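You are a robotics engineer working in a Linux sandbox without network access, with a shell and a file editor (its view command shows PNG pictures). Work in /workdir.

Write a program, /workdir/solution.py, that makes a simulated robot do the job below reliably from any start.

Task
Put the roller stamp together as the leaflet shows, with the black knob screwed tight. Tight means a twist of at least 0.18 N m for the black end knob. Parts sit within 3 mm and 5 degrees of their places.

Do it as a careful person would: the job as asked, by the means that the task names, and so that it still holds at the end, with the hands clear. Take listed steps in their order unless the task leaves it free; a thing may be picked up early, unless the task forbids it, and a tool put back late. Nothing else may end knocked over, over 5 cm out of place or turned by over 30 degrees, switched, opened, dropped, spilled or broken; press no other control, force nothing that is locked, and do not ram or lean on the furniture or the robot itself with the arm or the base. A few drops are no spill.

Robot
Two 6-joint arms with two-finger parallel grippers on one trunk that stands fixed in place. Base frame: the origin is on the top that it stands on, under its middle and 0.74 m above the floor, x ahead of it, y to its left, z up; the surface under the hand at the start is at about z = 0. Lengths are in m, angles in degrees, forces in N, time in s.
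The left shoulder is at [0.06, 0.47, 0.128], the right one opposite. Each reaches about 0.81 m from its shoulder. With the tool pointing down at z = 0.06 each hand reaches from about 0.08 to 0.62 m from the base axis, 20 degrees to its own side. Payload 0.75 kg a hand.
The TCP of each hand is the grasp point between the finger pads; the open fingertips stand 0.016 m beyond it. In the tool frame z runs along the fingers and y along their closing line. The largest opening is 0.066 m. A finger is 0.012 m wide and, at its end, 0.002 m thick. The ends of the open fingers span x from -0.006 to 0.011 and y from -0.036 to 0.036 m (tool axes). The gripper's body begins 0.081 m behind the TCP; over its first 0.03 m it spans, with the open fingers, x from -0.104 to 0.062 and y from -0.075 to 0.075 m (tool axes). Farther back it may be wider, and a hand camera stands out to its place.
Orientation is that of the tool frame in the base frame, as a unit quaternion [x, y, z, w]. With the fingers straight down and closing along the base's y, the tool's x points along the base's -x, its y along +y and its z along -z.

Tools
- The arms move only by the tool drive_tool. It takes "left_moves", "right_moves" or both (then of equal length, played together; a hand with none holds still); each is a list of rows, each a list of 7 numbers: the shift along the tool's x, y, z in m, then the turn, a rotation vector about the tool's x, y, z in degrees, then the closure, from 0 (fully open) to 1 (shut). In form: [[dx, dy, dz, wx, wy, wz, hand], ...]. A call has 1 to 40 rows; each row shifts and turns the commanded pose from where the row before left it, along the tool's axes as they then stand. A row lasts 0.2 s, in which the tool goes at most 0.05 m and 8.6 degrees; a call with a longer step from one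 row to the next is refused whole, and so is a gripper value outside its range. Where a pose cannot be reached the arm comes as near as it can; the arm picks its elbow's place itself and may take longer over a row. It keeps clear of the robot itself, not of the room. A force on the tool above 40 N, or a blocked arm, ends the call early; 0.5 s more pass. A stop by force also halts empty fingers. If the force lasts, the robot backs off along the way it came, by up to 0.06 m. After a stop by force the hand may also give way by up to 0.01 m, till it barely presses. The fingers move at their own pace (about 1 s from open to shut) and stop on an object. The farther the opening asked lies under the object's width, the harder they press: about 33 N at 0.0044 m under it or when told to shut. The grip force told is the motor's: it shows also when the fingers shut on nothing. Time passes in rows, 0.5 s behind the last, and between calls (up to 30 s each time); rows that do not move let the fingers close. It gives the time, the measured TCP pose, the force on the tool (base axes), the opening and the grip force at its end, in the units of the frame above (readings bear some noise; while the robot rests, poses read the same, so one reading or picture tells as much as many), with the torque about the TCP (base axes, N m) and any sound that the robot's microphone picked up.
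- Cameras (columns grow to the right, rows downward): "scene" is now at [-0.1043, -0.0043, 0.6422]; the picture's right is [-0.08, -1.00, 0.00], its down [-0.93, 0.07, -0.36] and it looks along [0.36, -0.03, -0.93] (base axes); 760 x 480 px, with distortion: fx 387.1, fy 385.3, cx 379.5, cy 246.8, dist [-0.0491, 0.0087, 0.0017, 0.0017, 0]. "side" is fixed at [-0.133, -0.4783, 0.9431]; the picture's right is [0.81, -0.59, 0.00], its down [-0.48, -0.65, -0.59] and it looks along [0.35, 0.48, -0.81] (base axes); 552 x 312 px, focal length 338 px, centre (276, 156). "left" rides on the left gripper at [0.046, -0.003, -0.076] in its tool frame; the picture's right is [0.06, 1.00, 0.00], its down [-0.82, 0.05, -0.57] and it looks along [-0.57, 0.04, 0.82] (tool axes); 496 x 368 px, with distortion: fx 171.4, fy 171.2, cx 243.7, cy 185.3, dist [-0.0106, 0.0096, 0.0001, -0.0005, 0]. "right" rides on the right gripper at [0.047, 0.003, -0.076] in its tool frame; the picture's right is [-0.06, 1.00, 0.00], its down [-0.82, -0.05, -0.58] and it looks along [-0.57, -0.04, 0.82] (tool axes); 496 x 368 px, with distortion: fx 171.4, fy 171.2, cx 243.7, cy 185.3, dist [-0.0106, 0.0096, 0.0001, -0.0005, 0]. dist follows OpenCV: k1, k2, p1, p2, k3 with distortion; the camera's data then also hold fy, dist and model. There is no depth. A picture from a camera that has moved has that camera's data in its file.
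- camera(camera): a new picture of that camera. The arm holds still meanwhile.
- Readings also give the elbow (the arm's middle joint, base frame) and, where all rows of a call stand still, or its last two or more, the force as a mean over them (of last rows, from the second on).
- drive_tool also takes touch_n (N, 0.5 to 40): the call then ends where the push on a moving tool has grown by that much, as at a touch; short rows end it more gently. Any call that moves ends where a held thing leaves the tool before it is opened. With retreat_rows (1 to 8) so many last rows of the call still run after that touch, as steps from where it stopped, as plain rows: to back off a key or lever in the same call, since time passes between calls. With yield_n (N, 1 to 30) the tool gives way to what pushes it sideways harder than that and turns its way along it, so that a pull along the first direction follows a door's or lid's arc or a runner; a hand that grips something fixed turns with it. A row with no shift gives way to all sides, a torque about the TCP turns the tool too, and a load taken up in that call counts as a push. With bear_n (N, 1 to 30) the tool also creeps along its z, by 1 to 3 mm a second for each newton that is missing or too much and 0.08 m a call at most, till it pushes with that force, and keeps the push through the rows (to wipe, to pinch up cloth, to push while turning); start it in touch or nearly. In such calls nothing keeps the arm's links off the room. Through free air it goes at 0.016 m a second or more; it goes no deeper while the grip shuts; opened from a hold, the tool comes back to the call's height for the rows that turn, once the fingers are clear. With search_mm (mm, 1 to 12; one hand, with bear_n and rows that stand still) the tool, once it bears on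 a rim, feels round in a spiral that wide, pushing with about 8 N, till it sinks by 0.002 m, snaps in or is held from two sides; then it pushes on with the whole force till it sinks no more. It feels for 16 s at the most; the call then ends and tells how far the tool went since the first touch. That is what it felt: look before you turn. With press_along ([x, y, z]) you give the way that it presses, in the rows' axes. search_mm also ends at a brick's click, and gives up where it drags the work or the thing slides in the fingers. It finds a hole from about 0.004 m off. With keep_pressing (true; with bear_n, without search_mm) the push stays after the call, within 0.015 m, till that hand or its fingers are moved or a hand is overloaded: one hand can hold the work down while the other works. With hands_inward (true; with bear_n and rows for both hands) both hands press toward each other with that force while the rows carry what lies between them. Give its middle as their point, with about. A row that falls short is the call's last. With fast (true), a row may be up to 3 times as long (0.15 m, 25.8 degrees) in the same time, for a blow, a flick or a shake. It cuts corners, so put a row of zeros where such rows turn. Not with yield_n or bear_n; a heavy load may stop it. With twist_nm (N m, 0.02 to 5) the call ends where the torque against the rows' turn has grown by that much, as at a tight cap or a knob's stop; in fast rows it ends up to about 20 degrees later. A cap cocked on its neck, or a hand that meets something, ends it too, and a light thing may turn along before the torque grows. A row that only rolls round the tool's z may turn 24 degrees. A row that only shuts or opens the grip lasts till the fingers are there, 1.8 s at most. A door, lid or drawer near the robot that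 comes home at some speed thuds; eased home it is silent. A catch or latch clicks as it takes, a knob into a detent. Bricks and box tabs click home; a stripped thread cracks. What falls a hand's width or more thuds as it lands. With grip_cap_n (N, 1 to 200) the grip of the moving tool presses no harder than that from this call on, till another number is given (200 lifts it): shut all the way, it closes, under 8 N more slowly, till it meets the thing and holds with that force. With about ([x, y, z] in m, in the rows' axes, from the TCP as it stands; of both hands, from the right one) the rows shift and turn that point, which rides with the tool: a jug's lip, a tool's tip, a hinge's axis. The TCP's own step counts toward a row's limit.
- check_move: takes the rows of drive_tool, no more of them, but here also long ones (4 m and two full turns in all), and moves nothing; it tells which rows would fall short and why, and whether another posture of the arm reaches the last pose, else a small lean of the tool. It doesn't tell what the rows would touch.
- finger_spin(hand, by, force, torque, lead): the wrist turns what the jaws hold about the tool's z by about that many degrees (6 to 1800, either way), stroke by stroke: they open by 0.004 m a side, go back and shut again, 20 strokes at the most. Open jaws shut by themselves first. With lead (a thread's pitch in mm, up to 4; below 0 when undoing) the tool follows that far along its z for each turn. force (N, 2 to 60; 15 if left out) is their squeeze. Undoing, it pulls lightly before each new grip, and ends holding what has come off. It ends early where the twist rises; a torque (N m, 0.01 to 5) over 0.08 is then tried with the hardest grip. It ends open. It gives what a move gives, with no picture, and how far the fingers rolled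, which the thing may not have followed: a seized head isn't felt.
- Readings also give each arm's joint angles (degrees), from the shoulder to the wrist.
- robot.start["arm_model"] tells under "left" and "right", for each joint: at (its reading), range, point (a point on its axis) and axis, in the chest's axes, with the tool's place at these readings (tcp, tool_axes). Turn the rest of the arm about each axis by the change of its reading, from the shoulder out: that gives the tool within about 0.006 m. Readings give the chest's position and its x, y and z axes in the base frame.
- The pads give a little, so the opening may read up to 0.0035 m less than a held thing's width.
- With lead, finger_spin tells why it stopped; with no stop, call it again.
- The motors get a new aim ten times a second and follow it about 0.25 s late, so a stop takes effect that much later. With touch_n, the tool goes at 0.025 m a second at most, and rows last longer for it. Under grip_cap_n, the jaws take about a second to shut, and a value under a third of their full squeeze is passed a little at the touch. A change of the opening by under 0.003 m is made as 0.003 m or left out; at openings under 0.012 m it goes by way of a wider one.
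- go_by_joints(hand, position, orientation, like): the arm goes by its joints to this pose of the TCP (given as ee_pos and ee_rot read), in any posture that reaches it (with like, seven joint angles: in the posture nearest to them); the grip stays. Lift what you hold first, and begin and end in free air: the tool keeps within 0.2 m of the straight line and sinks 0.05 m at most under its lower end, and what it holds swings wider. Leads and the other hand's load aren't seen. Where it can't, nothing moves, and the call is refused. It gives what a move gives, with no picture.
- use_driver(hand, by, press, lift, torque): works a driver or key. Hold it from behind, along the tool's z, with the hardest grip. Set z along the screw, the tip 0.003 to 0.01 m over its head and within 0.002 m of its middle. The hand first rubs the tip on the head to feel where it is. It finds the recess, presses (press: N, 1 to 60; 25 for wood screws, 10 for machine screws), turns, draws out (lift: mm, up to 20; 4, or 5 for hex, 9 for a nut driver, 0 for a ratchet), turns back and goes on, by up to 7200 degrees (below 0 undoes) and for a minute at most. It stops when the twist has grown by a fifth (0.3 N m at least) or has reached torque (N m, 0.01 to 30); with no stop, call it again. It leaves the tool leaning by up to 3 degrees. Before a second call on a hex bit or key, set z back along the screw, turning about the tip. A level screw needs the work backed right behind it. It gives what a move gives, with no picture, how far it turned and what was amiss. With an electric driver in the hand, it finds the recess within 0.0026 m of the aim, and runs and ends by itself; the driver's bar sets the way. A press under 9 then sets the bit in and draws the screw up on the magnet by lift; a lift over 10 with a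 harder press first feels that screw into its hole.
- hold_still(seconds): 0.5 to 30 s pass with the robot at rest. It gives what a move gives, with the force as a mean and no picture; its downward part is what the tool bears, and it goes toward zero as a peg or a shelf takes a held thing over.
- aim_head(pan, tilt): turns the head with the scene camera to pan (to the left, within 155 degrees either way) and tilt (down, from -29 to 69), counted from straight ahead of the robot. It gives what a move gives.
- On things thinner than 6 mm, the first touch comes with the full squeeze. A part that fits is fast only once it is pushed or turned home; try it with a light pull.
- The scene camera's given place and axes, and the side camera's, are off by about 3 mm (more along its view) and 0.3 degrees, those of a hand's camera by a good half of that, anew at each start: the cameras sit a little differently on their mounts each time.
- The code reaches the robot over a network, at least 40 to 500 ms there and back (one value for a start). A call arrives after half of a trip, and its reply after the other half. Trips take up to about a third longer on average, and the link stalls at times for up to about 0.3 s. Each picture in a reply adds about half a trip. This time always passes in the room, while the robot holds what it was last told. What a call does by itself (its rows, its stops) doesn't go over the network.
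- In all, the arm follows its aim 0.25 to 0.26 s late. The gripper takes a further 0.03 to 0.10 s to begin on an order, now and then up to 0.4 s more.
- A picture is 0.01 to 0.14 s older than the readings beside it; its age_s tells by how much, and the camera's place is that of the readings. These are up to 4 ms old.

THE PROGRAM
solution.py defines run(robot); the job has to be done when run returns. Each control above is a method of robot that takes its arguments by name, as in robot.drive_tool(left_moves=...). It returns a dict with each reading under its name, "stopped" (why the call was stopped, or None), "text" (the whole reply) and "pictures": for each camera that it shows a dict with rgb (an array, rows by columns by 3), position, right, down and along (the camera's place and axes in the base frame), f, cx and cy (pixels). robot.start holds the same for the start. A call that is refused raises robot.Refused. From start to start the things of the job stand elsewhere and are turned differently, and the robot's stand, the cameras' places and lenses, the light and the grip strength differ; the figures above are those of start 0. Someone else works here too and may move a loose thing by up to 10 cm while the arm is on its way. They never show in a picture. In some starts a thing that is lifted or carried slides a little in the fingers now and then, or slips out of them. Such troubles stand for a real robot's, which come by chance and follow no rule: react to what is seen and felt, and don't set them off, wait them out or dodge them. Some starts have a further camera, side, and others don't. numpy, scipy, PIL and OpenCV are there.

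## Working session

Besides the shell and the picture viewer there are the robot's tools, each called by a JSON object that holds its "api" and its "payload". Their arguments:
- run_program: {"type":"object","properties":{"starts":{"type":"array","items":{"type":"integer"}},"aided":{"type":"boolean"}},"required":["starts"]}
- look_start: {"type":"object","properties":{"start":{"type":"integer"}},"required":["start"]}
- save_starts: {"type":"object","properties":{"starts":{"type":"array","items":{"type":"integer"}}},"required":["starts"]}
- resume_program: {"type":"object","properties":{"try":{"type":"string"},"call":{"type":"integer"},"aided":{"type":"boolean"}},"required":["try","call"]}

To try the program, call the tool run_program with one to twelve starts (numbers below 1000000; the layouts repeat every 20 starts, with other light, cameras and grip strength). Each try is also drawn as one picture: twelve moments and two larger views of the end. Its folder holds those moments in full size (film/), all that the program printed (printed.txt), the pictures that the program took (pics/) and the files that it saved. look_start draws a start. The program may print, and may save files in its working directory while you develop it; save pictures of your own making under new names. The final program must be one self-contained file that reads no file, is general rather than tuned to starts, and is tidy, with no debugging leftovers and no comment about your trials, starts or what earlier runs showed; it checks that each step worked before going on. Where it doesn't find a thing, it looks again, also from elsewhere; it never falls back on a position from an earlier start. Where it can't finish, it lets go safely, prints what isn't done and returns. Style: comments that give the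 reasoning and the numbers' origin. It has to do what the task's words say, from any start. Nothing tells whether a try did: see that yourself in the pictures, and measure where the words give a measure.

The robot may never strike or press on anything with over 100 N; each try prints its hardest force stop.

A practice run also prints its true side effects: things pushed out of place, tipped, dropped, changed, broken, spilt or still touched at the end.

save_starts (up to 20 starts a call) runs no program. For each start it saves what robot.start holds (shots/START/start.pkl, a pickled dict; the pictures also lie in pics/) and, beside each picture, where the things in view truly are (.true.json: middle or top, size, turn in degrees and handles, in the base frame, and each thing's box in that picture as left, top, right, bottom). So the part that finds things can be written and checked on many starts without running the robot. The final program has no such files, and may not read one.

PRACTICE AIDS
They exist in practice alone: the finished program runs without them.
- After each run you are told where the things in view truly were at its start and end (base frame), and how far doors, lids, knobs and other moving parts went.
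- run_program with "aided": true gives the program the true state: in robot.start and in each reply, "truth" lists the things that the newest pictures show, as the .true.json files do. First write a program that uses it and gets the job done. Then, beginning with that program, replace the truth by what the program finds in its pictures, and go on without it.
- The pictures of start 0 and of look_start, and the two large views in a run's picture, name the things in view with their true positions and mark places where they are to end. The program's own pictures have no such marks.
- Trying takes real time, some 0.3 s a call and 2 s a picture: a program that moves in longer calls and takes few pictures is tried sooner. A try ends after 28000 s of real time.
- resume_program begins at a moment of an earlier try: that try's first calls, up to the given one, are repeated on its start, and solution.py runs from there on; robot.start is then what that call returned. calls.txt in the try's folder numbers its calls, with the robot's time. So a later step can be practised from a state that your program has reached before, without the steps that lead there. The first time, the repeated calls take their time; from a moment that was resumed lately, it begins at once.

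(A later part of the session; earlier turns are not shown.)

```bash
cd /workdir && cat src/e_job.py
```

```text
# ---------------------------------------------------------------- the job

TRAVEL_HEIGHT = 0.115           # of the TCP: a part in the fingers then clears the stud by 2 cm
SURE = 0.25                     # share of an outline that has to show as edges for a fit to count
CIRCLE = np.arange(0, 360, 15) * DEG


def clearances(points, obstacles):
    """For sets of points, the least distance of each set from each obstacle."""
    return np.stack([solid.distance(apply(inv(placed), points)).min(-1) for solid, placed in obstacles], -1)


def spread_out(poses, points):
    """The points as they lie at each of the poses."""
    poses = np.asarray(poses)
    return points @ poses[:, :3, :3].transpose(0, 2, 1) + poses[:, None, :3, 3]


def crowding(room, scale):
    """A cost for each candidate that rises steeply as it comes near to obstacles; infinite in touch."""
    return np.where(room.min(-1) > 0, np.exp(-np.maximum(room, 0) / scale).sum(-1), np.inf)


def tilt_of(tool):
    return angle_between(tool[:3, 2], -Z)


class Job:
    def __init__(self, robot):
        self.robot = robot
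        self.left, self.right = self.arms = Arm(robot, "left"), Arm(robot, "right")
        self.body, self.plate, self.knob = make_body(), make_plate(), make_knob()
        # The leaflet's order, from the bottom up.
        rings = [make_wheel("teal", TEAL), make_spacer("first"), make_wheel("yellow", YELLOW), make_spacer("second"),
                 make_wheel("pink", PINK)]
        height = TONGUE.top
        for ring in rings:
            ring.seat = shift(Z * (height + ring.half_height))
            ring.gates = [(STUD.top, 0.0), (AXLE.top, 0.0)]
            height += 2 * ring.half_height
        self.plate.seat = shift([-28.6 * MM, 0, AXLE.top + self.plate.half_height])
        self.knob.seat = shift(Z * (AXLE.top + 2 * self.plate.half_height + self.knob.half_height))
        self.plate.gates, self.knob.gates = [(STUD.top, 0.0), (PIN.top, PIN.middle[0])], [(STUD.top, 0.0)]
        self.loose, self.fitted = rings + [self.plate, self.knob], []
        self.boards = self.ribs = self.leaflet = None

    # ------------------------------------------------------------ getting about

    def obstacles(self, arm, without=()):
        """Everything known, as pairs of a solid and its pose."""
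        found = [(TABLE, np.eye(4)), (POST, np.eye(4))] + [(ARM_BASE, shift(each.base)) for each in self.arms]
        if self.leaflet is not None:
            found += [(LEAFLET, self.leaflet @ pose(turn(Y * LEAFLET_LEAN)))] + [(BOARD, board) for board in arm.boards]
            found += [(RIB, arm.boards[self.ribs[0]] @ rib) for rib in self.ribs[1]]
        placed = [(thing, thing.pose) for thing in [self.body] + self.loose if thing.pose is not None]
        placed += [(part, self.body.pose @ part.seat) for part in self.fitted if self.body not in without]
        return found + [(solid, where) for thing, where in placed if thing not in without and thing is not arm.load
                        for solid in thing.solids]

    @staticmethod
    def bulk(arm):
        """Points all over the hand and what it holds, in the tool frame."""
        points = hand_points(arm.width)
        return points if arm.load is None else np.vstack([points, apply(arm.grip, arm.load.corners[::3])])

    def room_along(self, arm, joints, waypoints, points, obstacles):
        """The points' least clearance from each obstacle on a way through the waypoints; -1 if there is no such way."""
        stations = [joints]
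        for waypoint in waypoints:
            leg = arm.path(stations[-1], waypoint, 15 * MM)
            if leg is None:
                return -1.0
            stations += leg
        return clearances(spread_out([arm.true_pose(joints)[0] for joints in stations[1:]], points), obstacles).min(0)

    def routes(self, arm, goal):
        """Ways to the goal, the short ones first: up, across and down, if need be by a place where the hand can turn."""
        start = arm.pose
        if norm(start[:2, 3] - goal[:2, 3]) < 0.06:
            yield [goal]
        places = [np.array([x, y * np.sign(arm.base[1])]) for x in (0.2, 0.23, 0.28) for y in (-0.06, 0.04, 0.14, 0.24)]
        places.sort(key=lambda place: norm(place - start[:2, 3]) + norm(place - goal[:2, 3]))
        for height in TRAVEL_HEIGHT + np.array([0, 0.04, 0.08]):
            up, over = (shift(Z * max(height - end[2, 3], 0)) @ end for end in (start, goal))
            yield [up, over, goal]
            for place in places:
                yield [up, pose(start[:3, :3], [*place, height]), pose(goal[:3, :3], [*place, height]), over, goal]

    def travel(self, arm, goal, within=2 * MM):
        points, obstacles = self.bulk(arm), self.obstacles(arm)
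        # The ends are given, so a way can't be expected to have more room than they do.
        ends = clearances(spread_out([arm.pose, goal], points), obstacles).min(0)
        wanted = np.minimum(12 * MM, np.minimum(ends / 2, ends - 2 * MM))
        for route in self.routes(arm, goal):
            if np.all(self.room_along(arm, arm.joints, route, points, obstacles) > wanted):
                for waypoint, following in zip(route, route[1:]):
                    if norm(gap(waypoint, following)) > MM and norm(gap(arm.pose, waypoint)) > 3 * MM:
                        arm.go(waypoint, 8 * MM, stride=45 * MM)
                return arm.go(goal, within)
        raise Trouble(f"the {arm.side} hand has no free way to {np.round(goal[:3, 3], 3)}")

    def park(self, arm):
        """Ahead of its own shoulder, where the arm hides nothing and is out of the other's way."""
        goal = pose(pointing_down(np.pi), arm.base + [0.3, 0, 0.22])
        if norm(gap(arm.pose, goal)[:3]) > 30 * MM:
            self.travel(arm, goal, 10 * MM)

    def choose(self, arm, tools, costs, turning=0.05):
        """The index of the cheapest tool pose that the arm can reach, with a small price on the wrist's turning."""
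        best, lowest = None, np.inf
        for index in np.argsort(costs)[:150]:
            if costs[index] >= lowest:
                break
            joints = arm.solve(tools[index])
            if joints is not None and arm.solve(shift(Z * 40 * MM) @ tools[index], joints) is not None:
                cost = costs[index] + turning * np.abs(joints - arm.joints)[3:].sum()
                if cost < lowest:
                    best, lowest = index, cost
        if best is None:
            raise Trouble(f"the {arm.side} hand finds no room near {np.round(tools[0][:3, 3], 3)}")
        return best

    def look(self, arm):
        return arm.look() if arm.load is None else self.measure_grip(arm)

    def look_at(self, arm, target, distance, earlier=(), sides=CIRCLE):
        """A hand camera's picture of the target, from a direction some 35 degrees off those of the earlier views."""
        # The free part of the picture is ahead of the fingers: round 10 degrees off the tool's axis, or 0 with a load.
        sight = turn(Y * (-10 * DEG if arm.load is None else 0)) @ Z
        tools = [pose(pointing_down(side, lean * DEG), target) @ shift(-distance * sight - [0.046, 0, -0.076])
                 for side in sides for lean in (0, -15, 20)]
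        costs = crowding(clearances(spread_out(tools, self.bulk(arm)), self.obstacles(arm)) - 8 * MM, 8 * MM)
        for i, tool in enumerate(tools):
            apart = min([angle_between(tool[:3, :3] @ sight, target - view.eye) for view in earlier], default=np.pi)
            costs[i] += 0.5 * tilt_of(tool) + 3 * max(35 * DEG - apart, 0)
        self.travel(arm, tools[self.choose(arm, tools, costs, 0.1)], 5 * MM)
        return self.look(arm)

    # ------------------------------------------------------------ finding things

    def overviews(self):
        """Pictures of the head's camera with the arms parked: straight ahead first, then turned a little."""
        for arm in self.arms:
            self.park(arm)
        for pan, tilt in ((0, 66), (15, 60), (-15, 60)):
            self.robot.aim_head(pan=pan, tilt=tilt)
            reply = self.robot.camera(camera="scene")
            note_truth(reply)  # dev
            yield View(reply["pictures"]["scene"])

    def ground(self):
        """Where loose things can lie: on or near the boards or between them, but not in the robot or the leaflet."""
        middle = shift((self.boards[0][:3, 3] + self.boards[1][:3, 3]) / 2)
        ground = np.any([BOARD.distance(apply(inv(place), GRID)) < 0.15 for place in (*self.boards, middle)], axis=0)
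        ground &= ~around(np.zeros(3), 0.06) & ~around(self.left.base, 0.11) & ~around(self.right.base, 0.11)
        behind, aside, _ = np.moveaxis(apply(inv(self.leaflet), GRID), -1, 0)
        return ground & ((behind < -10 * MM) | (np.abs(aside) > 0.22 + 0.25 * behind))

    def hide_body(self, view):
        for solid in (BLOCK, TONGUE, STUD, STACK if self.fitted else AXLE):
            view.paint(view.covered, apply(self.body.pose, solid.corners), 2)
        return view

    def survey(self):
        """Rough places of everything."""
        for view in self.overviews():
            boards, leaflet = find_boards(view), find_leaflet(view)
            if len(boards) == 2 and leaflet is not None:
                self.boards = self.left.boards = self.right.boards = boards
                self.leaflet, self.ribs = leaflet, find_ribs(view, boards)
                if self.update(view):
                    return
        raise Trouble("the boards, the leaflet or the body aren't to be seen")

    def update(self, view):
        """Takes the rough places of the body and the loose parts from an overview. Tells whether it shows the body."""
        ground = self.ground()
        body = find_body(view, self.body, self.fitted, ground)
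        if body is None:
            return False
        self.body.pose = body
        self.hide_body(view)
        for i, part in enumerate(self.loose):
            places = find_part(view, part, ground)[sum(other.material is part.material for other in self.loose[:i]):]
            part.pose = places[0] if places else None
        return True

    def calibrate(self, arm):
        """Shows the boards to the hand's camera from the postures that it will work in, and fits the arm to them."""
        own = self.arms.index(arm)
        centre, inward = self.boards[own][:3, 3], -np.sign(arm.base[1])
        middle = np.array([0.2, 0.0, 0.0])
        # (where, camera's heading mirrored for the left arm, lean): first the own board from high above.
        tour = [(centre + Z * 0.17, 180, 0), (centre + Z * 0.17, 230, 0), (centre + Z * 0.17, 280, 0),
                (centre + Z * 0.11, 100, 0), (centre + Z * 0.11, 160, 20), (centre + Z * 0.11, 230, -20),
                (middle + Z * 0.14, 270, 0), (middle + Z * 0.14, 180, 0), (middle + Z * 0.12, 90, 0)]
        sightings = []
        for stop, (place, side, lean) in enumerate(tour):
            try:
                self.travel(arm, pose(pointing_down(inward * side * DEG, lean * DEG), place), 10 * MM)
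            except Trouble as trouble:
                say("   tour", stop, trouble)  # dev
                continue
            view = arm.look()
            rough = len(sightings) < 3
            for index in [own] if rough else [0, 1]:
                spread, reaches = ((20 * MM, 4 * DEG), (25, 18, 12, 8, 5, 3, 2, 1.5)) if rough else ((5 * MM, DEG), (8, 5, 3, 2, 1.5))
                fit = Fit([view], BOARD_SHAPE, arm.boards[index], np.repeat(spread, 3), reaches)
                if fit.score > 0.18 and fit.count > 25:
                    points, across, _, offsets, strength = match_edges(view, BOARD_SHAPE, fit.pose, 1.5)
                    good = np.flatnonzero((strength > 0.25) & (np.abs(offsets) < 0.7))[::2]
                    sightings.append((view.joints, index, apply(inv(fit.pose), points[good]), unit(across[good]) @ view.pose[:3, :3]))
                say("   board", stop, index, round(fit.score, 2), fit.count, mmdeg(gap(arm.boards[index], fit.pose)))  # dev
            if sightings:
                miss = arm.calibrate(sightings, self.boards)
        say("calibrated", arm.side, len(sightings), round(miss / DEG, 3), arm.offset / DEG, arm.sag / DEG)  # dev
        if len(sightings) < 5 or miss > 0.2 * DEG:
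            raise Trouble(f"the {arm.side} hand's camera doesn't see the boards well enough")
        self.park(arm)

    def guesses(self, arm, part):
        """Places to try for a part: where it was, what the head's camera shows, what the hand's camera shows."""
        if part.pose is not None:
            yield part.pose
        ground = self.ground() & around(arm.base, 0.62)
        view = next(self.overviews())
        self.update(view)
        yield from find_part(view, part, ground)
        views = []
        for _ in range(3):
            views.append(self.hide_body(self.look_at(arm, arm.boards[self.arms.index(arm)][:3, 3], 0.22, views)))
            yield from find_part(views[-1], part, ground)[:2]

    def locate(self, arm, part):
        """Measures the part's pose, and its neighbours', in two close pictures, and returns these."""
        for guess in self.guesses(arm, part):
            try:
                views = [self.look_at(arm, guess[:3, 3], 0.135)]
                places = find_part(views[0], part, around(guess[:3, 3], 25 * MM))
                fit = max((measure(views, part, place) for place in [guess] + places[:1]), key=lambda fit: fit.score)
                show("first", views[0], part, fit)  # dev
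                if fit.score < SURE:
                    continue
                views.append(self.look_at(arm, fit.pose[:3, 3], 0.125, views))
            except Trouble as trouble:
                say("   guess", trouble)  # dev
                continue
            fit = measure(views, part, fit.pose)
            show("second", views[1], part, fit)  # dev
            if fit.score < SURE:
                continue
            for other in self.loose:
                if other is not part and other.pose is not None and norm(other.pose[:3, 3] - fit.pose[:3, 3]) < 0.1:
                    near = measure(views, other, other.pose)
                    show("neighbour", views[1], other, near)  # dev
                    if norm(near.pose[:3, 3] - fit.pose[:3, 3]) < 5 * MM:
                        other.pose = None       # a twin that was taken for this very part
                    elif near.score > SURE:
                        other.pose = near.pose
            part.pose = fit.pose
            return views
        raise Trouble(f"the {part.name} isn't to be found")

    # ------------------------------------------------------------ handling parts

    def plan_grip(self, arm, part):
        """The part's pose in the tool frame and the opening for the roomiest grip, as square to the part as can be."""
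        options = []
        for side in CIRCLE if part.is_round else (0, np.pi):
            for lean in np.arange(-150, 151, 7.5) * DEG:
                if tilt_of(part.pose @ pose(pointing_down(side, lean))) > 42 * DEG:
                    continue
                # The knob has to sit on the wrist's axis to be spun; a slanted grip is kept shallow.
                pad = 0.0 if part is self.knob and lean == 0 else PAD
                for short in np.array([0, 0.3, 0.6]):
                    grip = shift([pad, 0, TIP - part.reach * (1 - short)]) @ inv(pose(pointing_down(side, lean), part.waist))
                    options.append((grip, 0.8 * short + 2 * abs(lean) + 0.5 * (lean != 0)))
        tools = [part.pose @ inv(grip) for grip, _ in options]
        obstacles, costs, openings = self.obstacles(arm), [], part.width + np.array([13, 7]) * MM
        for opening in openings:
            costs += list(crowding(clearances(spread_out(tools, hand_points(opening)), obstacles), 2.5 * MM)
                          + [cost for _, cost in options])
        best = self.choose(arm, tools * len(openings), np.array(costs))
        say("   grip: cost %.2f" % costs[best], "tilt %.0f" % (tilt_of(tools[best % len(tools)]) / DEG), "open", openings[best // len(tools)], "in hand %.0f" % (angle_between(options[best % len(tools)][0][:3, 2], -Z) / DEG))  # dev
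        return options[best % len(tools)][0], openings[best // len(tools)]

    def holds(self, arm, part):
        """The opening reads up to 3.5 mm under a held width."""
        return -5 * MM < arm.width - part.width < 2 * MM

    def measure_grip(self, arm):
        """Fits the held part's pose in the tool frame. Returns the picture with the part marked as covering it."""
        part, view = arm.load, arm.look()
        own = copy.copy(view)
        own.pose = arm.mount
        shape = Shape(part.outline, part.material, in_hand=True)
        # The pads centre and square the part along their closing line; it can slide and pivot between them.
        spread = [3 * MM, 0.5 * MM, 2 * MM, 3 * DEG, 10 * DEG, 2 * DEG]
        fit = max((Fit([own], shape, arm.grip, spread, start=moved(arm.grip, np.r_[0, 0, 0, 0, pivot * DEG, 0]))
                   for pivot in (0, -20, 20)), key=lambda fit: fit.score)
        show("held", own, shape, fit, arm.grip)  # dev
        if not self.holds(arm, part) or fit.score < 0.7 * SURE:
            raise Trouble(f"the {part.name} doesn't sit in the fingers")
        arm.grip = fit.pose
        for solid in part.solids:
            view.paint(view.covered, apply(view.tool @ arm.grip, solid.corners), 3)
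        return view

    def pick(self, arm, part):
        views = self.locate(arm, part)
        grip, opening = self.plan_grip(arm, part)
        arm.set_fingers(opening)
        self.travel(arm, part.pose @ inv(grip) @ shift(Z * -28 * MM))
        # Look again on the way in and just before closing: the part may have been moved meanwhile.
        for back in (12 * MM, 0.0, 0.0):
            views.append(arm.look())
            fit = Fit(views[-3:], part, part.pose, [3 * MM] * 3 + [5 * DEG] * 3, (5, 3, 2, 1.5))
            still = Fit(views[-1:], part, fit.pose, [MM] * 3 + [2 * DEG] * 3, (2, 1.5))
            show("approach", views[-1], part, fit, part.pose, still.score)  # dev
            if still.score < 0.7 * SURE:
                raise Trouble(f"the {part.name} is no longer where it was")
            part.pose = fit.pose
            goal = part.pose @ inv(grip) @ shift(Z * -back)
            if not arm.is_at(goal, 0.8 * MM):
                arm.go(goal, 0.8 * MM, stride=8 * MM)
        arm.set_fingers(0)
        say("   closed: width %.1f force %.1f" % (arm.width / MM, arm.reply[arm.side + "_gripper_force"]))  # dev
        if not self.holds(arm, part):
            raise Trouble(f"the fingers missed the {part.name}")
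        arm.load, arm.grip = part, grip
        arm.go(shift(Z * 20 * MM) @ arm.pose, 5 * MM, stride=8 * MM)
        self.measure_grip(arm)

    def let_go(self, arm, rise=25 * MM):
        """Opens a little and draws the fingers back."""
        if arm.load is not None:
            arm.load.pose = arm.pose @ arm.grip
        width = arm.width if arm.load is None else arm.load.width
        arm.set_fingers(min(width + 8 * MM, OPEN))
        arm.load = None
        arm.move(arm.pose @ shift(Z * -rise), 10 * MM, free=False)

    # ------------------------------------------------------------ putting parts on

    def measure_body(self, view, spread, swing):
        """Refits the body, expected within that spread and swing of yaw, standing flat. Tells whether it showed."""
        for part in self.fitted:
            for solid in part.solids:
                view.paint(view.covered, apply(self.body.pose @ part.seat, solid.corners), 1)
        flat = upright(self.body.pose[:3, 3] * [1, 1, 0], heading(self.body.pose[:3, 0]))
        fit = Fit([view], self.body, flat, [spread, spread, 1.0 * MM, 0.2 * DEG, 0.2 * DEG, swing],
                  (16, 12, 8, 5, 3, 2, 1.5) if spread > 3 * MM else (5, 3, 2, 1.5))
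        show("body", view, self.body, fit, self.body.pose, mmdeg(fit.spread))  # dev
        if fit.score > SURE:
            self.body.pose = fit.pose
        return fit.score > SURE

    def locate_body(self, arm):
        """Measures the body in a picture from across it, where the fingers and their load hide least. Returns that."""
        for attempt in range(3):
            if attempt:
                any(self.update(view) for view in self.overviews())
            sides = heading(self.body.pose[:3, 1]) + np.add.outer([0, 180], [0, 15, -15, 30, -30]).ravel() * DEG
            view = self.look_at(arm, apply(self.body.pose, [-0.055, 0, BLOCK.top]), 0.15, sides=sides)
            if self.measure_body(copy.deepcopy(view), 8 * MM, 4 * DEG) and self.measure_body(copy.deepcopy(view), 3 * MM, 2 * DEG):
                return view
        raise Trouble("the body isn't to be found")

    def over_seat(self, arm, side, bottom, aside=(0, 0)):
        """The tool's pose that holds its load level over the seat, with the underside at that height."""
        part, tool = arm.load, pointing_down(side)
        tool = turn_onto(tool @ arm.grip[:3, 2], Z) @ tool
        if not part.is_round:
            tool = turn(Z * -wrapped(2 * heading(tool @ arm.grip[:3, 0])) / 2) @ tool
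        middle = np.r_[part.seat[:2, 3] + aside, bottom + part.half_height]
        return self.body.pose @ pose(tool, middle - tool @ arm.grip[:3, 3])

    def underside(self, arm, x=0.0):
        """The height of the load's underside over that point of the body's centre line."""
        held = inv(self.body.pose) @ arm.pose @ arm.grip
        return ((held[:3, 3] - X * x) @ held[:3, 2] - arm.load.half_height) / held[2, 2]

    def choose_side(self, arm):
        """The camera's heading for putting the load on: the fingers have to come down on either side of the block."""
        part = arm.load
        sides = np.add.outer([0, 180], [0, 12, -12, 24, -24] if part.is_round else [0]).ravel() * DEG
        tools = [self.over_seat(arm, side, part.seat[2, 3] - part.half_height) for side in sides]
        costs = crowding(clearances(spread_out(tools, hand_points(part.width + 8 * MM)), self.obstacles(arm)), 4 * MM)
        return sides[self.choose(arm, tools, costs + 0.5 * np.abs(np.sin(sides)) + 0.2 * np.cos(sides))]

    def slip_over(self, arm, side, gate, x=0.0):
        """Gets the load's hole over the end of a shaft at that height. Tells whether it went on.

        Each move lands about as far off as the hole has play, so the hand pecks: 5 mm past a blocked
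        end press with some 7 N, which neither drags the body nor turns the part much in the fingers.
        """
        for attempt in range(8):
            aside = 0.6 * MM * (attempt > 1) * np.array([np.cos(2.4 * attempt), np.sin(2.4 * attempt)])
            if attempt % 2 == 0:
                arm.go(self.over_seat(arm, side, gate + 3.5 * MM), 1.5 * MM, 5 * MM)
                if not self.measure_body(self.look(arm), 0.7 * MM, 0.3 * DEG) and arm.load.is_round:
                    return False
            arm.go(self.over_seat(arm, side, gate + 3 * MM, aside), 0.7 * MM, 5 * MM)
            say("   peck", attempt, "gate", gate / MM, "aside", aside / MM, "from", self.rel(arm), end=" ")  # dev
            arm.move(self.over_seat(arm, side, gate - 5 * MM, aside), 2 * MM, free=False)
            say("to", self.rel(arm), arm.reply[arm.side + "_ft_force"])  # dev
            if self.underside(arm, x) < gate - 2 * MM:
                self.look(arm)
                say("   seen", self.rel(arm), self.underside(arm, x) / MM)  # dev
                if self.underside(arm, x) < gate - 2 * MM:
                    return True
            arm.move(self.over_seat(arm, side, gate + 3 * MM), 3 * MM, free=False)
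        return False

    def rel(self, arm):  # dev
        held = inv(self.body.pose) @ arm.pose @ arm.grip  # dev
        return np.r_[(held[:3, 3] - arm.load.seat[:3, 3] * [1, 1, 0]) / MM - Z * arm.load.half_height / MM, held[:2, 2] / DEG].round(1)  # dev

    def lower(self, arm):
        """Takes the load over the shafts' ends, the highest first. Returns the camera's heading."""
        part = arm.load
        for _ in range(3):
            self.locate_body(arm)
            side = self.choose_side(arm)
            self.travel(arm, self.over_seat(arm, side, STUD.top + 10 * MM))
            if all(self.slip_over(arm, side, gate, x) for gate, x in part.gates):
                return side
            arm.move(shift(Z * (STUD.top + 12 * MM - self.underside(arm))) @ arm.pose, 5 * MM, free=False)
        raise Trouble(f"the {part.name} doesn't go on")

    def put_on(self, arm):
        part = arm.load
        side = self.lower(arm)
        floor = part.seat[2, 3] - part.half_height
        for _ in range(4):
            arm.move(self.over_seat(arm, side, floor - 0.5 * MM), 4 * MM, free=False)
            say("   down", self.rel(arm), arm.reply[arm.side + "_ft_force"])  # dev
            if self.underside(arm) < floor + 2.5 * MM:
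                break
        self.let_go(arm, STUD.top - floor + 10 * MM)
```

```bash
cd /workdir && cat dev/pre.py dev/build.py dev/load.py dev/r4.py dev/r5.py dev/mv.py dev/mont.py dev/z1.py; cat runs/016_start1/printed.txt; cat runs/016_start1/calls.txt | tail -40; ls runs/016_start1 runs/016_start1/*/
```

```text
import pickle, time, os
LOG=[];DEBUG={'truth':{},'n':0,'ims':[],'rec':[]}
np.set_printoptions(precision=2, suppress=True, linewidth=200)
say=print
def mmdeg(v): return np.asarray(v)/np.r_[[MM]*3,[DEG]*3]
def note_truth(reply):
    DEBUG['n']+=1
    T={}
    for t in reply.get('truth',[]) or []: T.setdefault(t['name'],[]).append(t)
    DEBUG['truth'].update(T)
def overlay(view,shape,T,size=70,k=3,centre=None,text=None):
    P,a=shape.outline(apply(inv(T),view.eye)); px=view.pixels(apply(T,P))
    c=np.round((px.min(0)+px.max(0))/2 if centre is None else centre).astype(int)
    im=np.clip(view.rgb*200,0,255).astype(np.uint8)[:,:,::-1]
    M=np.array([[k,0,k*(size-c[0])],[0,k,k*(size-c[1])]],float)
    im=cv2.warpAffine(im,M,(int(2*size*k),int(2*size*k)),flags=cv2.INTER_CUBIC)
    for p,s in zip(px,view.shows(px)|shape.in_hand):
        cv2.circle(im,tuple(np.clip(np.round((p*k+M[:,2])*16),-1e6,1e6).astype(int).tolist()),12,(255,60,0) if s else (0,0,255),-1,cv2.LINE_AA,4)
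    if text: cv2.putText(im,text,(3,14),0,0.42,(255,0,255),1)
    return im
def show(tag,view,shape,fit,before=None,extra=None):
    name=getattr(shape,'name','');i=len(DEBUG['ims']);T=fit.pose
    o=f'  [{i}] {tag} {name} score {fit.score:.2f} n {fit.count} at {T[:3,3]/MM} tilt {angle_between(T[:3,2],Z)/DEG:.1f}'
    key=[k for k in DEBUG['truth'] if name and k.endswith(name.split()[-1]) and (not name.endswith('wheel') or k.startswith(name[:4]))]
    if key:
        def c(t): return np.array(t['centre']) if name!='body' else np.r_[t['centre'][:2],0]+0.047*turn(Z*t['yaw']*DEG)@X
        t=min(DEBUG['truth'][key[0]],key=lambda t:norm(T[:3,3]-c(t)))
        o+=f" | err {(T[:3,3]-c(t))/MM} true tilt {t.get('tilt',0)}"
        if name in('body','side plate'): o+=f" yaw err {wrapped(2*(heading(T[:3,0])-t['yaw']*DEG))/2/DEG:.1f}"
    if before is not None: o+=f' | moved {mmdeg(gap(before,T))}'
    if extra is not None: o+=f' | {np.round(extra,2)}'
    print(o)
    big=name=='body' or name=='side plate' or np.ptp(view.pixels(apply(T,shape.outline(apply(inv(T),view.eye))[0])),axis=0).max()>100
    DEBUG['ims'].append(overlay(view,shape,T,*((120,1.25) if big else (60,2.5)),text=f'{i} {tag} {name} {fit.score:.2f}'))
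    if KEEP:
        d=dict(view.__dict__);d['rgb']=view.rgb.astype(np.float16);DEBUG['rec'].append((i,tag,name,d,T,before))
KEEP=False
def dump():
    ims=DEBUG['ims']
    for p in range(0,len(ims),24):
        part=ims[p:p+24];M=np.zeros((300*((len(part)+5)//6),1800,3),np.uint8)
        for k,im in enumerate(part): M[k//6*300:k//6*300+300,k%6*300:k%6*300+300]=im
        cv2.imwrite(f'fits{p//24}.jpg',M,[1,90])
    pickle.dump((LOG,DEBUG['rec']),open('log.pkl','wb'))
    if 'job' in DEBUG: mark(DEBUG['job'],'end')
    pickle.dump(STATES,open('states.pkl','wb'))
STATES={};CALLS=[0]
class Counting:
    def __init__(s,r): s._r=r
    def __getattr__(s,k):
        v=getattr(s._r,k)
        if k in('start','Refused'): return v
        def f(**a):
            CALLS[0]+=1;return v(**a)
        return f
def things(job): return [job.body]+job.fitted+job.loose
def mark(job,tag):
    DEBUG['job']=job
    st=dict(calls=CALLS[0],arms=[{k:(v.name if k=='load' and v else v) for k,v in a.__dict__.items() if k not in('robot','reply')} for a in job.arms],
            poses={t.name:t.pose for t in things(job)},loose=[t.name for t in job.loose],fitted=[t.name for t in job.fitted],
            rest={k:getattr(job,k) for k in('boards','ribs','leaflet')})
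    STATES[tag]=copy.deepcopy(st);print('#### mark',tag,'call',CALLS[0],'time',max(a.reply['time'] for a in job.arms))
def restore(robot,st):
    init=Arm.__init__
    Arm.__init__=lambda s,r,side: s.__dict__.update(robot=r,reply={'time':0})
    job=Job(robot);Arm.__init__=init
    T={t.name:t for t in things(job)}
    for a,d in zip(job.arms,st['arms']):
        a.__dict__.update(d);a.load=T.get(a.load)
    for n,p in st['poses'].items(): T[n].pose=p
    job.loose=[T[n] for n in st['loose']];job.fitted=[T[n] for n in st['fitted']]
    job.__dict__.update(st['rest']);CALLS[0]=st['calls'];DEBUG['job']=job
    return job
import sys,glob,re,pickle,base64
mode=sys.argv[1] if len(sys.argv)>1 else 'dev'
F=sorted(glob.glob('/workdir/src/*.py'))
s=[open(f).read() for f in F]
if mode=='final':
    t=''.join(l for l in ''.join(s).splitlines(True) if not l.rstrip().endswith('# dev'))
else:
    t=s[0]+open('/workdir/dev/pre.py').read()+''.join(s[1:])
    for m in sys.argv[2:]:
        if ':' in m:
            r,tag=m.split(':');st=pickle.load(open(f'/workdir/runs/{r}/states.pkl','rb'))[tag];print('resume',r,'call',st['calls'])
            t+=f'\nimport base64\nSTATE=pickle.loads(base64.b64decode({base64.b64encode(pickle.dumps(st))!r}))\n'
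        else: t+='\n'+open(m).read()
    t+='''
_run=run
def run(robot):
    try: _run(Counting(robot))
    finally: dump()
'''
compile(t,'solution.py','exec')
open('/workdir/solution.py','w').write(t)
import glob,pickle,sys
_s=[open(f).read() for f in sorted(glob.glob('/workdir/src/*.py'))]
open('/workdir/tmp/all.py','w').write(_s[0]+open('/workdir/dev/pre.py').read()+''.join(_s[1:]))
exec(compile(open('/workdir/tmp/all.py').read(),'/workdir/tmp/all.py','exec'))
def state(run,tag='end',robot=None): return restore(robot,pickle.load(open(f'/workdir/runs/{run}/states.pkl','rb'))[tag])
def records(run):
    out=[]
    for i,tag,name,d,T,before in pickle.load(open(f'/workdir/runs/{run}/log.pkl','rb'))[1]:
        v=View.__new__(View);v.__dict__.update(d);v.rgb=v.rgb.astype(np.float32);out.append((i,tag,name,v,T,before))
    return out
def picture(path):
    import json
    d=json.load(open(path[:-4]+'.json'));d['rgb']=cv2.imread(path)[:,:,::-1];return d
KEEP=True
def run(robot):
    if 'STATE' in globals(): job=restore(robot,STATE)
    else:
        job=Job(robot);job.survey();mark(job,'surveyed')
        for arm in job.arms: job.calibrate(arm)
    for part in list(job.loose)[:-1]:
        arm=job.left if 'wheel' in part.name else job.right
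        if arm.load is None:
            mark(job,'pick '+part.name)
            job.pick(arm,part)
        mark(job,'put '+part.name)
        job.put_on(arm)
        job.loose.remove(part);job.fitted.append(part)
        v=job.locate_body(arm)
        want=job.body.pose@part.seat
        f=Fit([v],part,want,[2*MM]*3+[3*DEG]*3,(5,3,2,1.5));show('check',v,part,f,want)
        job.park(arm)
    mark(job,'pick knob')
    arm=job.right;job.pick(arm,job.knob);mark(job,'put knob');job.locate_body(arm)
KEEP=True
def run(robot):
    job=restore(robot,STATE);arm=job.right
    job.locate_body(arm)
    for side in np.arange(0,360,30)*DEG:
        T=job.over_seat(arm,side,0.07);q=arm.solve(T)
        print(side/DEG,None if q is None else q/DEG,clearances(spread_out([T],hand_points(0.03)),job.obstacles(arm))[0,:5]/MM)
    side=60*DEG
    job.travel(arm,job.over_seat(arm,side,STUD.top+10*MM))
    print(job.slip_over(arm,side,STUD.top));mark(job,'on')
    def spin(**k):
        r=robot.finger_spin(hand='right',**k);arm.read(r);arm.lose_track();print(k);print(r['text']);print({k:v for k,v in r.items() if k not in('text','pictures','truth') and not k.startswith('left')})
        for t in r.get('truth',[]):
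            if 'knob' in t['name'] or 'body' in t['name']: print(t)
        print('rel',job.rel(arm))
        v=arm.look();print(DEBUG['truth'].get('black end knob'),DEBUG['truth'].get('roller stamp body'))
    spin(by=40,lead=1.0)
    spin(by=100,lead=1.0)
    spin(by=360,lead=1.0)
import pickle,numpy as np,sys
np.set_printoptions(precision=2, suppress=True, linewidth=220)
L,_=pickle.load(open(sys.argv[1]+'/log.pkl','rb'))
D=np.pi/180
for l in L[int(sys.argv[2]):int(sys.argv[3])]:
    print(l['side'][0],l['t'],l['n'],'dq',np.round((l['last']-l['first'])/D,1),'lag',(l['cmd']-l['q'])/D,'err',np.round(l['err']/np.r_[[1e-3]*3,[D]*3],1),l['F'])
import sys, cv2, numpy as np
def mont(files, out, cols=3, scale=1.0, crop=None):
    ims=[]
    for f in files:
        im=cv2.imread(f) if isinstance(f,str) else f
        if crop: im=im[crop[1]:crop[3],crop[0]:crop[2]]
        im=cv2.resize(im,None,fx=scale,fy=scale,interpolation=cv2.INTER_CUBIC if scale>1 else cv2.INTER_AREA)
        if isinstance(f,str): cv2.putText(im,f.split('/')[-1][:-4],(3,12),0,0.4,(255,0,255),1)
        ims.append(im)
    h=max(i.shape[0] for i in ims); w=max(i.shape[1] for i in ims)
    rows=(len(ims)+cols-1)//cols
    M=np.zeros((rows*h,cols*w,3),np.uint8)
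    for k,i in enumerate(ims): M[k//cols*h:k//cols*h+i.shape[0],k%cols*w:k%cols*w+i.shape[1]]=i
    cv2.imwrite(out,M)
if __name__=='__main__':
    import argparse
    ap=argparse.ArgumentParser(); ap.add_argument('files',nargs='+'); ap.add_argument('-o',default='/workdir/tmp/a.png'); ap.add_argument('-c',type=int,default=3); ap.add_argument('-s',type=float,default=1); ap.add_argument('--crop',type=int,nargs=4)
    a=ap.parse_args(); mont(a.files,a.o,a.c,a.s,a.crop)
exec(open('/workdir/dev/load.py').read())
sys.path.insert(0,'dev');from mont import mont
R=records(sys.argv[1]);ims=[]
stud=Shape(lambda eye:joined(STUD.edges(eye,TOP+('flanks',)),AXLE.edges(eye,TOP)),RED)
for i,tag,name,v,T,before in R:
    if tag=='body' and i in map(int,sys.argv[2:]):
        c=v.pixels(apply(T,[0,0,0.068]))
        v.covered[:]=0
        im=overlay(v,stud,T,20,9,c,text=str(i));ims.append(im)
        ims.append(overlay(v,Shape(lambda e:(np.zeros((1,3)),None),RED),T,20,9,c))
mont(ims,'/workdir/tmp/a.png',4)
  [0] held  score 0.42 n 86 at [ 0.21 -0.08 13.92] tilt 179.6 | moved [-0.74 -0.01  1.11 -0.13 -1.49 -0.01]
  [1] body body score 0.47 n 80 at [156.1   19.47   0.14] tilt 0.0 | err [ 4.1  -1.32  0.14] true tilt 0 yaw err 0.8 | moved [ 0.98 -0.84  0.02 -0.02 -0.02  0.5 ] | [0.5  0.6  0.85 0.2  0.2  0.46]
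  [2] body body score 0.47 n 87 at [156.49  19.05   0.1 ] tilt 0.0 | err [ 4.5  -1.74  0.1 ] true tilt 0 yaw err 1.2 | moved [ 0.39 -0.42 -0.04 -0.    0.    0.39] | [0.34 0.42 0.85 0.2  0.2  0.26]
0.0 [79.19 30.59 71.37  1.32 77.59 36.35] [ 75.61  37.69 269.16 328.38 213.55]
29.999999999999996 [79.29 30.52 71.49  1.11 77.46  6.5 ] [ 75.61  16.37 229.46 326.03 235.99]
59.99999999999999 [ 79.35  30.37  71.74   0.96  77.17 -23.41] [ 75.61  17.21 231.03 326.97 236.62]
90.0 [ 79.37  30.18  72.07   0.93  76.81 -53.38] [ 75.61  20.56 229.23 316.46 242.98]
119.99999999999999 [ 79.33  30.    72.37   1.02  76.48 -83.44] [ 75.61 -28.57 267.45 310.6  249.94]
150.0 [  79.25   29.88   72.58    1.2    76.25 -113.56] [ 75.61 -26.58 277.11 309.7  249.1 ]
180.0 [  79.15   29.85   72.63    1.43   76.2  -143.71] [ 75.61 -12.64 276.27 271.9  246.43]
210.0 None [ 75.61  16.65 293.35 264.56 235.11]
239.99999999999997 [ 78.98  30.07  72.25   1.79  76.62 156.05] [ 75.61  18.35 289.88 263.14 234.92]
270.0 [ 78.97  30.26  71.93   1.82  76.98 126.02] [ 75.61  22.51 291.99 292.21 218.28]
300.0 [79.   30.44 71.62  1.73 77.31 96.08] [ 75.61  33.78 275.96 311.77 206.09]
330.0 [79.09 30.56 71.42  1.55 77.54 66.2 ] [ 75.61  30.84 275.74 311.49 207.7 ]
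  [3] held  score 0.41 n 86 at [ 0.5  -0.05 13.57] tilt 179.6 | moved [ 0.29  0.02 -0.35  0.29  0.7   0.01]
  [4] body body score 0.00 n 0 at [156.49  19.05   0.  ] tilt 0.0 | err [ 4.5  -1.74  0.  ] true tilt 0 yaw err 1.2 | moved [ 0.    0.   -0.1  -0.01  0.01 -0.  ] | [0.7 0.7 1.  0.2 0.2 0.3]
False
#### mark on call 385 time 614.6
{'by': 40, 'lead': 1.0}
time: 620.6
left_ee_pos: [0.3618, 0.4589, 0.2275]
left_ee_rot: [-0.02, 0.998, -0.052, 0.011]
left_ft_force: [0.7, -0.3, 0.3]
left_mean force: [-0.08, -0.08, 0.01]
left_torque: [-0.02, 0.0, -0.02]
left_gripper_width: 0.0537
left_gripper_force: 0.0
left_joint angles: [-1.9, -11.7, 0.0, 103.2, 6.0, 87.4, 0.2]
left_elbow: [0.057, 0.4699, 0.4339]
right_ee_pos: [0.1474, 0.0198, 0.0957]
right_ee_rot: [-0.521, 0.854, 0.01, -0.005]
right_ft_force: [-0.7, -5.3, -0.1]
right_mean force: [-1.21, -5.78, -0.08]
right_torque: [0.08, -0.1, 0.11]
right_gripper_width: 0.0389
right_gripper_force: 0.1
right_joint angles: [79.4, 30.2, 0.0, 71.6, 1.3, 77.8, 16.3]
right_elbow: [0.0969, -0.2709, 0.357]
chest position: [0.0, 0.0001, 0.1281]
chest axes: [[1.0, 0.0, 0.0], [0.0, 1.0, 0.0], [0.0, 0.0, 1.0]]
head pan, tilt: [0.0, 66.0]
fingers rolled: 40.0
strokes: 1
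{'stopped': None, 'time': 620.6, 'right_ee_pos': [0.1474, 0.0198, 0.0957], 'right_ee_rot': [-0.521, 0.854, 0.01, -0.005], 'right_ft_force': [-0.7, -5.3, -0.1], 'right_mean force': [-1.21, -5.78, -0.08], 'right_torque': [0.08, -0.1, 0.11], 'right_gripper_width': 0.0389, 'right_gripper_force': 0.1, 'right_joint angles': [79.4, 30.2, 0.0, 71.6, 1.3, 77.8, 16.3], 'right_elbow': [0.0969, -0.2709, 0.357], 'chest position': [0.0, 0.0001, 0.1281], 'chest axes': [[1.0, 0.0, 0.0], [0.0, 1.0, 0.0], [0.0, 0.0, 1.0]], 'head pan, tilt': [0.0, 66.0], 'fingers rolled': 40.0, 'strokes': 1}
{'name': 'roller stamp body', 'centre': [0.188, 0.051, 0.036], 'size': [0.13, 0.038, 0.072], 'yaw': -140.0, 'tilt': 0, 'foot_top_z': [0.0, 0.072]}
{'name': 'black end knob', 'centre': [0.283, 0.025, 0.008], 'size': [0.026, 0.025, 0.016], 'yaw': -114.0, 'tilt': 180, 'foot_top_z': [0.0, 0.016]}
rel [ 2.6 -0.  71.8 -0.8 -0.5]
[{'name': 'black end knob', 'centre': [0.283, 0.025, 0.008], 'size': [0.026, 0.025, 0.016], 'yaw': -114.0, 'tilt': 180, 'foot_top_z': [0.0, 0.016]}] [{'name': 'roller stamp body', 'centre': [0.188, 0.051, 0.036], 'size': [0.13, 0.038, 0.072], 'yaw': -140.0, 'tilt': 0, 'foot_top_z': [0.0, 0.072]}]
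{'by': 100, 'lead': 1.0}
time: 624.4
left_ee_pos: [0.3618, 0.4589, 0.2275]
left_ee_rot: [-0.02, 0.998, -0.052, 0.011]
left_ft_force: [0.1, 0.1, 0.2]
left_mean force: [0.01, 0.12, -0.01]
left_torque: [-0.02, 0.01, 0.02]
left_gripper_width: 0.0537
left_gripper_force: 0.0
left_joint angles: [-1.9, -11.7, 0.0, 103.2, 6.0, 87.4, 0.2]
left_elbow: [0.057, 0.4699, 0.4339]
right_ee_pos: [0.1473, 0.0207, 0.0951]
right_ee_rot: [-0.52, 0.854, 0.011, -0.005]
right_ft_force: [0.0, 0.8, 0.3]
right_mean force: [0.08, 0.92, 1.17]
right_torque: [-0.05, -0.04, -0.01]
right_gripper_width: 0.0
right_gripper_force: 19.5
right_joint angles: [79.4, 30.4, 0.0, 71.6, 1.4, 77.5, 16.5]
right_elbow: [0.0971, -0.27, 0.3568]
chest position: [0.0, 0.0001, 0.1281]
chest axes: [[1.0, 0.0, 0.0], [0.0, 1.0, 0.0], [0.0, 0.0, 1.0]]
head pan, tilt: [0.0, 66.0]
fingers rolled: 0.0
strokes: 0
stopped: the jaws are shut, and hold nothing
{'stopped': 'the jaws are shut, and hold nothing', 'time': 624.4, 'right_ee_pos': [0.1473, 0.0207, 0.0951], 'right_ee_rot': [-0.52, 0.854, 0.011, -0.005], 'right_ft_force': [0.0, 0.8, 0.3], 'right_mean force': [0.08, 0.92, 1.17], 'right_torque': [-0.05, -0.04, -0.01], 'right_gripper_width': 0.0, 'right_gripper_force': 19.5, 'right_joint angles': [79.4, 30.4, 0.0, 71.6, 1.4, 77.5, 16.5], 'right_elbow': [0.0971, -0.27, 0.3568], 'chest position': [0.0, 0.0001, 0.1281], 'chest axes': [[1.0, 0.0, 0.0], [0.0, 1.0, 0.0], [0.0, 0.0, 1.0]], 'head pan, tilt': [0.0, 66.0], 'fingers rolled': 0.0, 'strokes': 0}
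{'name': 'roller stamp body', 'centre': [0.188, 0.051, 0.036], 'size': [0.13, 0.038, 0.072], 'yaw': -140.0, 'tilt': 0, 'foot_top_z': [0.0, 0.072]}
{'name': 'black end knob', 'centre': [0.283, 0.025, 0.008], 'size': [0.026, 0.025, 0.016], 'yaw': -114.0, 'tilt': 180, 'foot_top_z': [0.0, 0.016]}
rel [ 2.  -0.8 71.1 -0.7 -0.4]
[{'name': 'black end knob', 'centre': [0.283, 0.025, 0.008], 'size': [0.026, 0.025, 0.016], 'yaw': -114.0, 'tilt': 180, 'foot_top_z': [0.0, 0.016]}] [{'name': 'roller stamp body', 'centre': [0.188, 0.051, 0.036], 'size': [0.13, 0.038, 0.072], 'yaw': -140.0, 'tilt': 0, 'foot_top_z': [0.0, 0.072]}]
{'by': 360, 'lead': 1.0}
time: 627.2
left_ee_pos: [0.3618, 0.4589, 0.2275]
left_ee_rot: [-0.02, 0.998, -0.052, 0.011]
left_ft_force: [0.3, 0.3, 1.2]
left_mean force: [0.01, 0.0, 0.04]
left_torque: [-0.04, 0.02, 0.02]
left_gripper_width: 0.0537
left_gripper_force: 0.0
left_joint angles: [-1.9, -11.7, 0.0, 103.2, 6.0, 87.4, 0.2]
left_elbow: [0.057, 0.4699, 0.4339]
right_ee_pos: [0.1473, 0.0206, 0.0948]
right_ee_rot: [-0.52, 0.854, 0.011, -0.006]
right_ft_force: [-0.4, -0.2, 0.5]
right_mean force: [-0.17, 0.37, 0.99]
right_torque: [-0.06, -0.05, 0.02]
right_gripper_width: 0.0
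right_gripper_force: 18.7
right_joint angles: [79.4, 30.4, 0.0, 71.6, 1.4, 77.5, 16.5]
right_elbow: [0.0971, -0.27, 0.3568]
chest position: [0.0, 0.0001, 0.1281]
chest axes: [[1.0, 0.0, 0.0], [0.0, 1.0, 0.0], [0.0, 0.0, 1.0]]
head pan, tilt: [0.0, 66.0]
fingers rolled: 0.0
strokes: 0
stopped: the jaws are shut, and hold nothing
{'stopped': 'the jaws are shut, and hold nothing', 'time': 627.2, 'right_ee_pos': [0.1473, 0.0206, 0.0948], 'right_ee_rot': [-0.52, 0.854, 0.011, -0.006], 'right_ft_force': [-0.4, -0.2, 0.5], 'right_mean force': [-0.17, 0.37, 0.99], 'right_torque': [-0.06, -0.05, 0.02], 'right_gripper_width': 0.0, 'right_gripper_force': 18.7, 'right_joint angles': [79.4, 30.4, 0.0, 71.6, 1.4, 77.5, 16.5], 'right_elbow': [0.0971, -0.27, 0.3568], 'chest position': [0.0, 0.0001, 0.1281], 'chest axes': [[1.0, 0.0, 0.0], [0.0, 1.0, 0.0], [0.0, 0.0, 1.0]], 'head pan, tilt': [0.0, 66.0], 'fingers rolled': 0.0, 'strokes': 0}
{'name': 'roller stamp body', 'centre': [0.188, 0.051, 0.036], 'size': [0.13, 0.038, 0.072], 'yaw': -140.0, 'tilt': 0, 'foot_top_z': [0.0, 0.072]}
{'name': 'black end knob', 'centre': [0.283, 0.025, 0.008], 'size': [0.026, 0.025, 0.016], 'yaw': -114.0, 'tilt': 180, 'foot_top_z': [0.0, 0.016]}
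rel [ 2.1 -0.7 70.8 -0.7 -0.4]
[{'name': 'black end knob', 'centre': [0.283, 0.025, 0.008], 'size': [0.026, 0.025, 0.016], 'yaw': -114.0, 'tilt': 180, 'foot_top_z': [0.0, 0.016]}] [{'name': 'roller stamp body', 'centre': [0.188, 0.051, 0.036], 'size': [0.13, 0.038, 0.072], 'yaw': -140.0, 'tilt': 0, 'foot_top_z': [0.0, 0.072]}]
#### mark end call 391 time 627.2
352 565.4 s drive_tool
353 568.2 s drive_tool
354 568.6 s camera
355 573.6 s drive_tool
356 576.2 s drive_tool
357 577.5 s drive_tool
358 577.8 s camera
359 580.1 s drive_tool
360 580.5 s camera
361 582.5 s drive_tool
362 584.3 s drive_tool
363 584.7 s camera
364 586.4 s drive_tool
365 587.7 s drive_tool
366 588.8 s drive_tool
367 589.1 s camera
368 590.6 s drive_tool
369 591.6 s drive_tool
370 592.0 s camera
371 593.2 s drive_tool
372 594.3 s drive_tool
373 595.4 s drive_tool
374 596.4 s drive_tool
375 597.9 s drive_tool
376 599.4 s drive_tool
377 599.7 s camera
378 601.5 s drive_tool
379 605.7 s drive_tool
380 606.7 s drive_tool
381 607.1 s camera
382 612.1 s drive_tool
383 613.2 s drive_tool
384 614.6 s drive_tool
385 614.9 s camera
386 620.6 s finger_spin
387 621.0 s camera
388 624.4 s finger_spin
389 624.7 s camera
390 627.2 s finger_spin
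391 627.6 s camera
runs/016_start1:
calls.txt
film
film.png
fits0.jpg
log.pkl
pics
printed.txt
solution.py
states.pkl

runs/016_start1/film/:
00_393s.png
01_414s.png
02_436s.png
03_436s.png
04_460s.png
05_485s.png
06_511s.png
07_539s.png
08_568s.png
09_568s.png
10_599s.png
11_628s.png

runs/016_start1/pics/:
428_right.json
428_right.png
432_right.json
432_right.png
436_right.json
436_right.png
438_right.json
438_right.png
440_right.json
440_right.png
442_right.json
442_right.png
```

```bash
cd /workdir && python dev/mont.py runs/016_start1/pics/4{28,32,36,38}_right.png -c 2 -s 1.6
```

```text
(no output)
```

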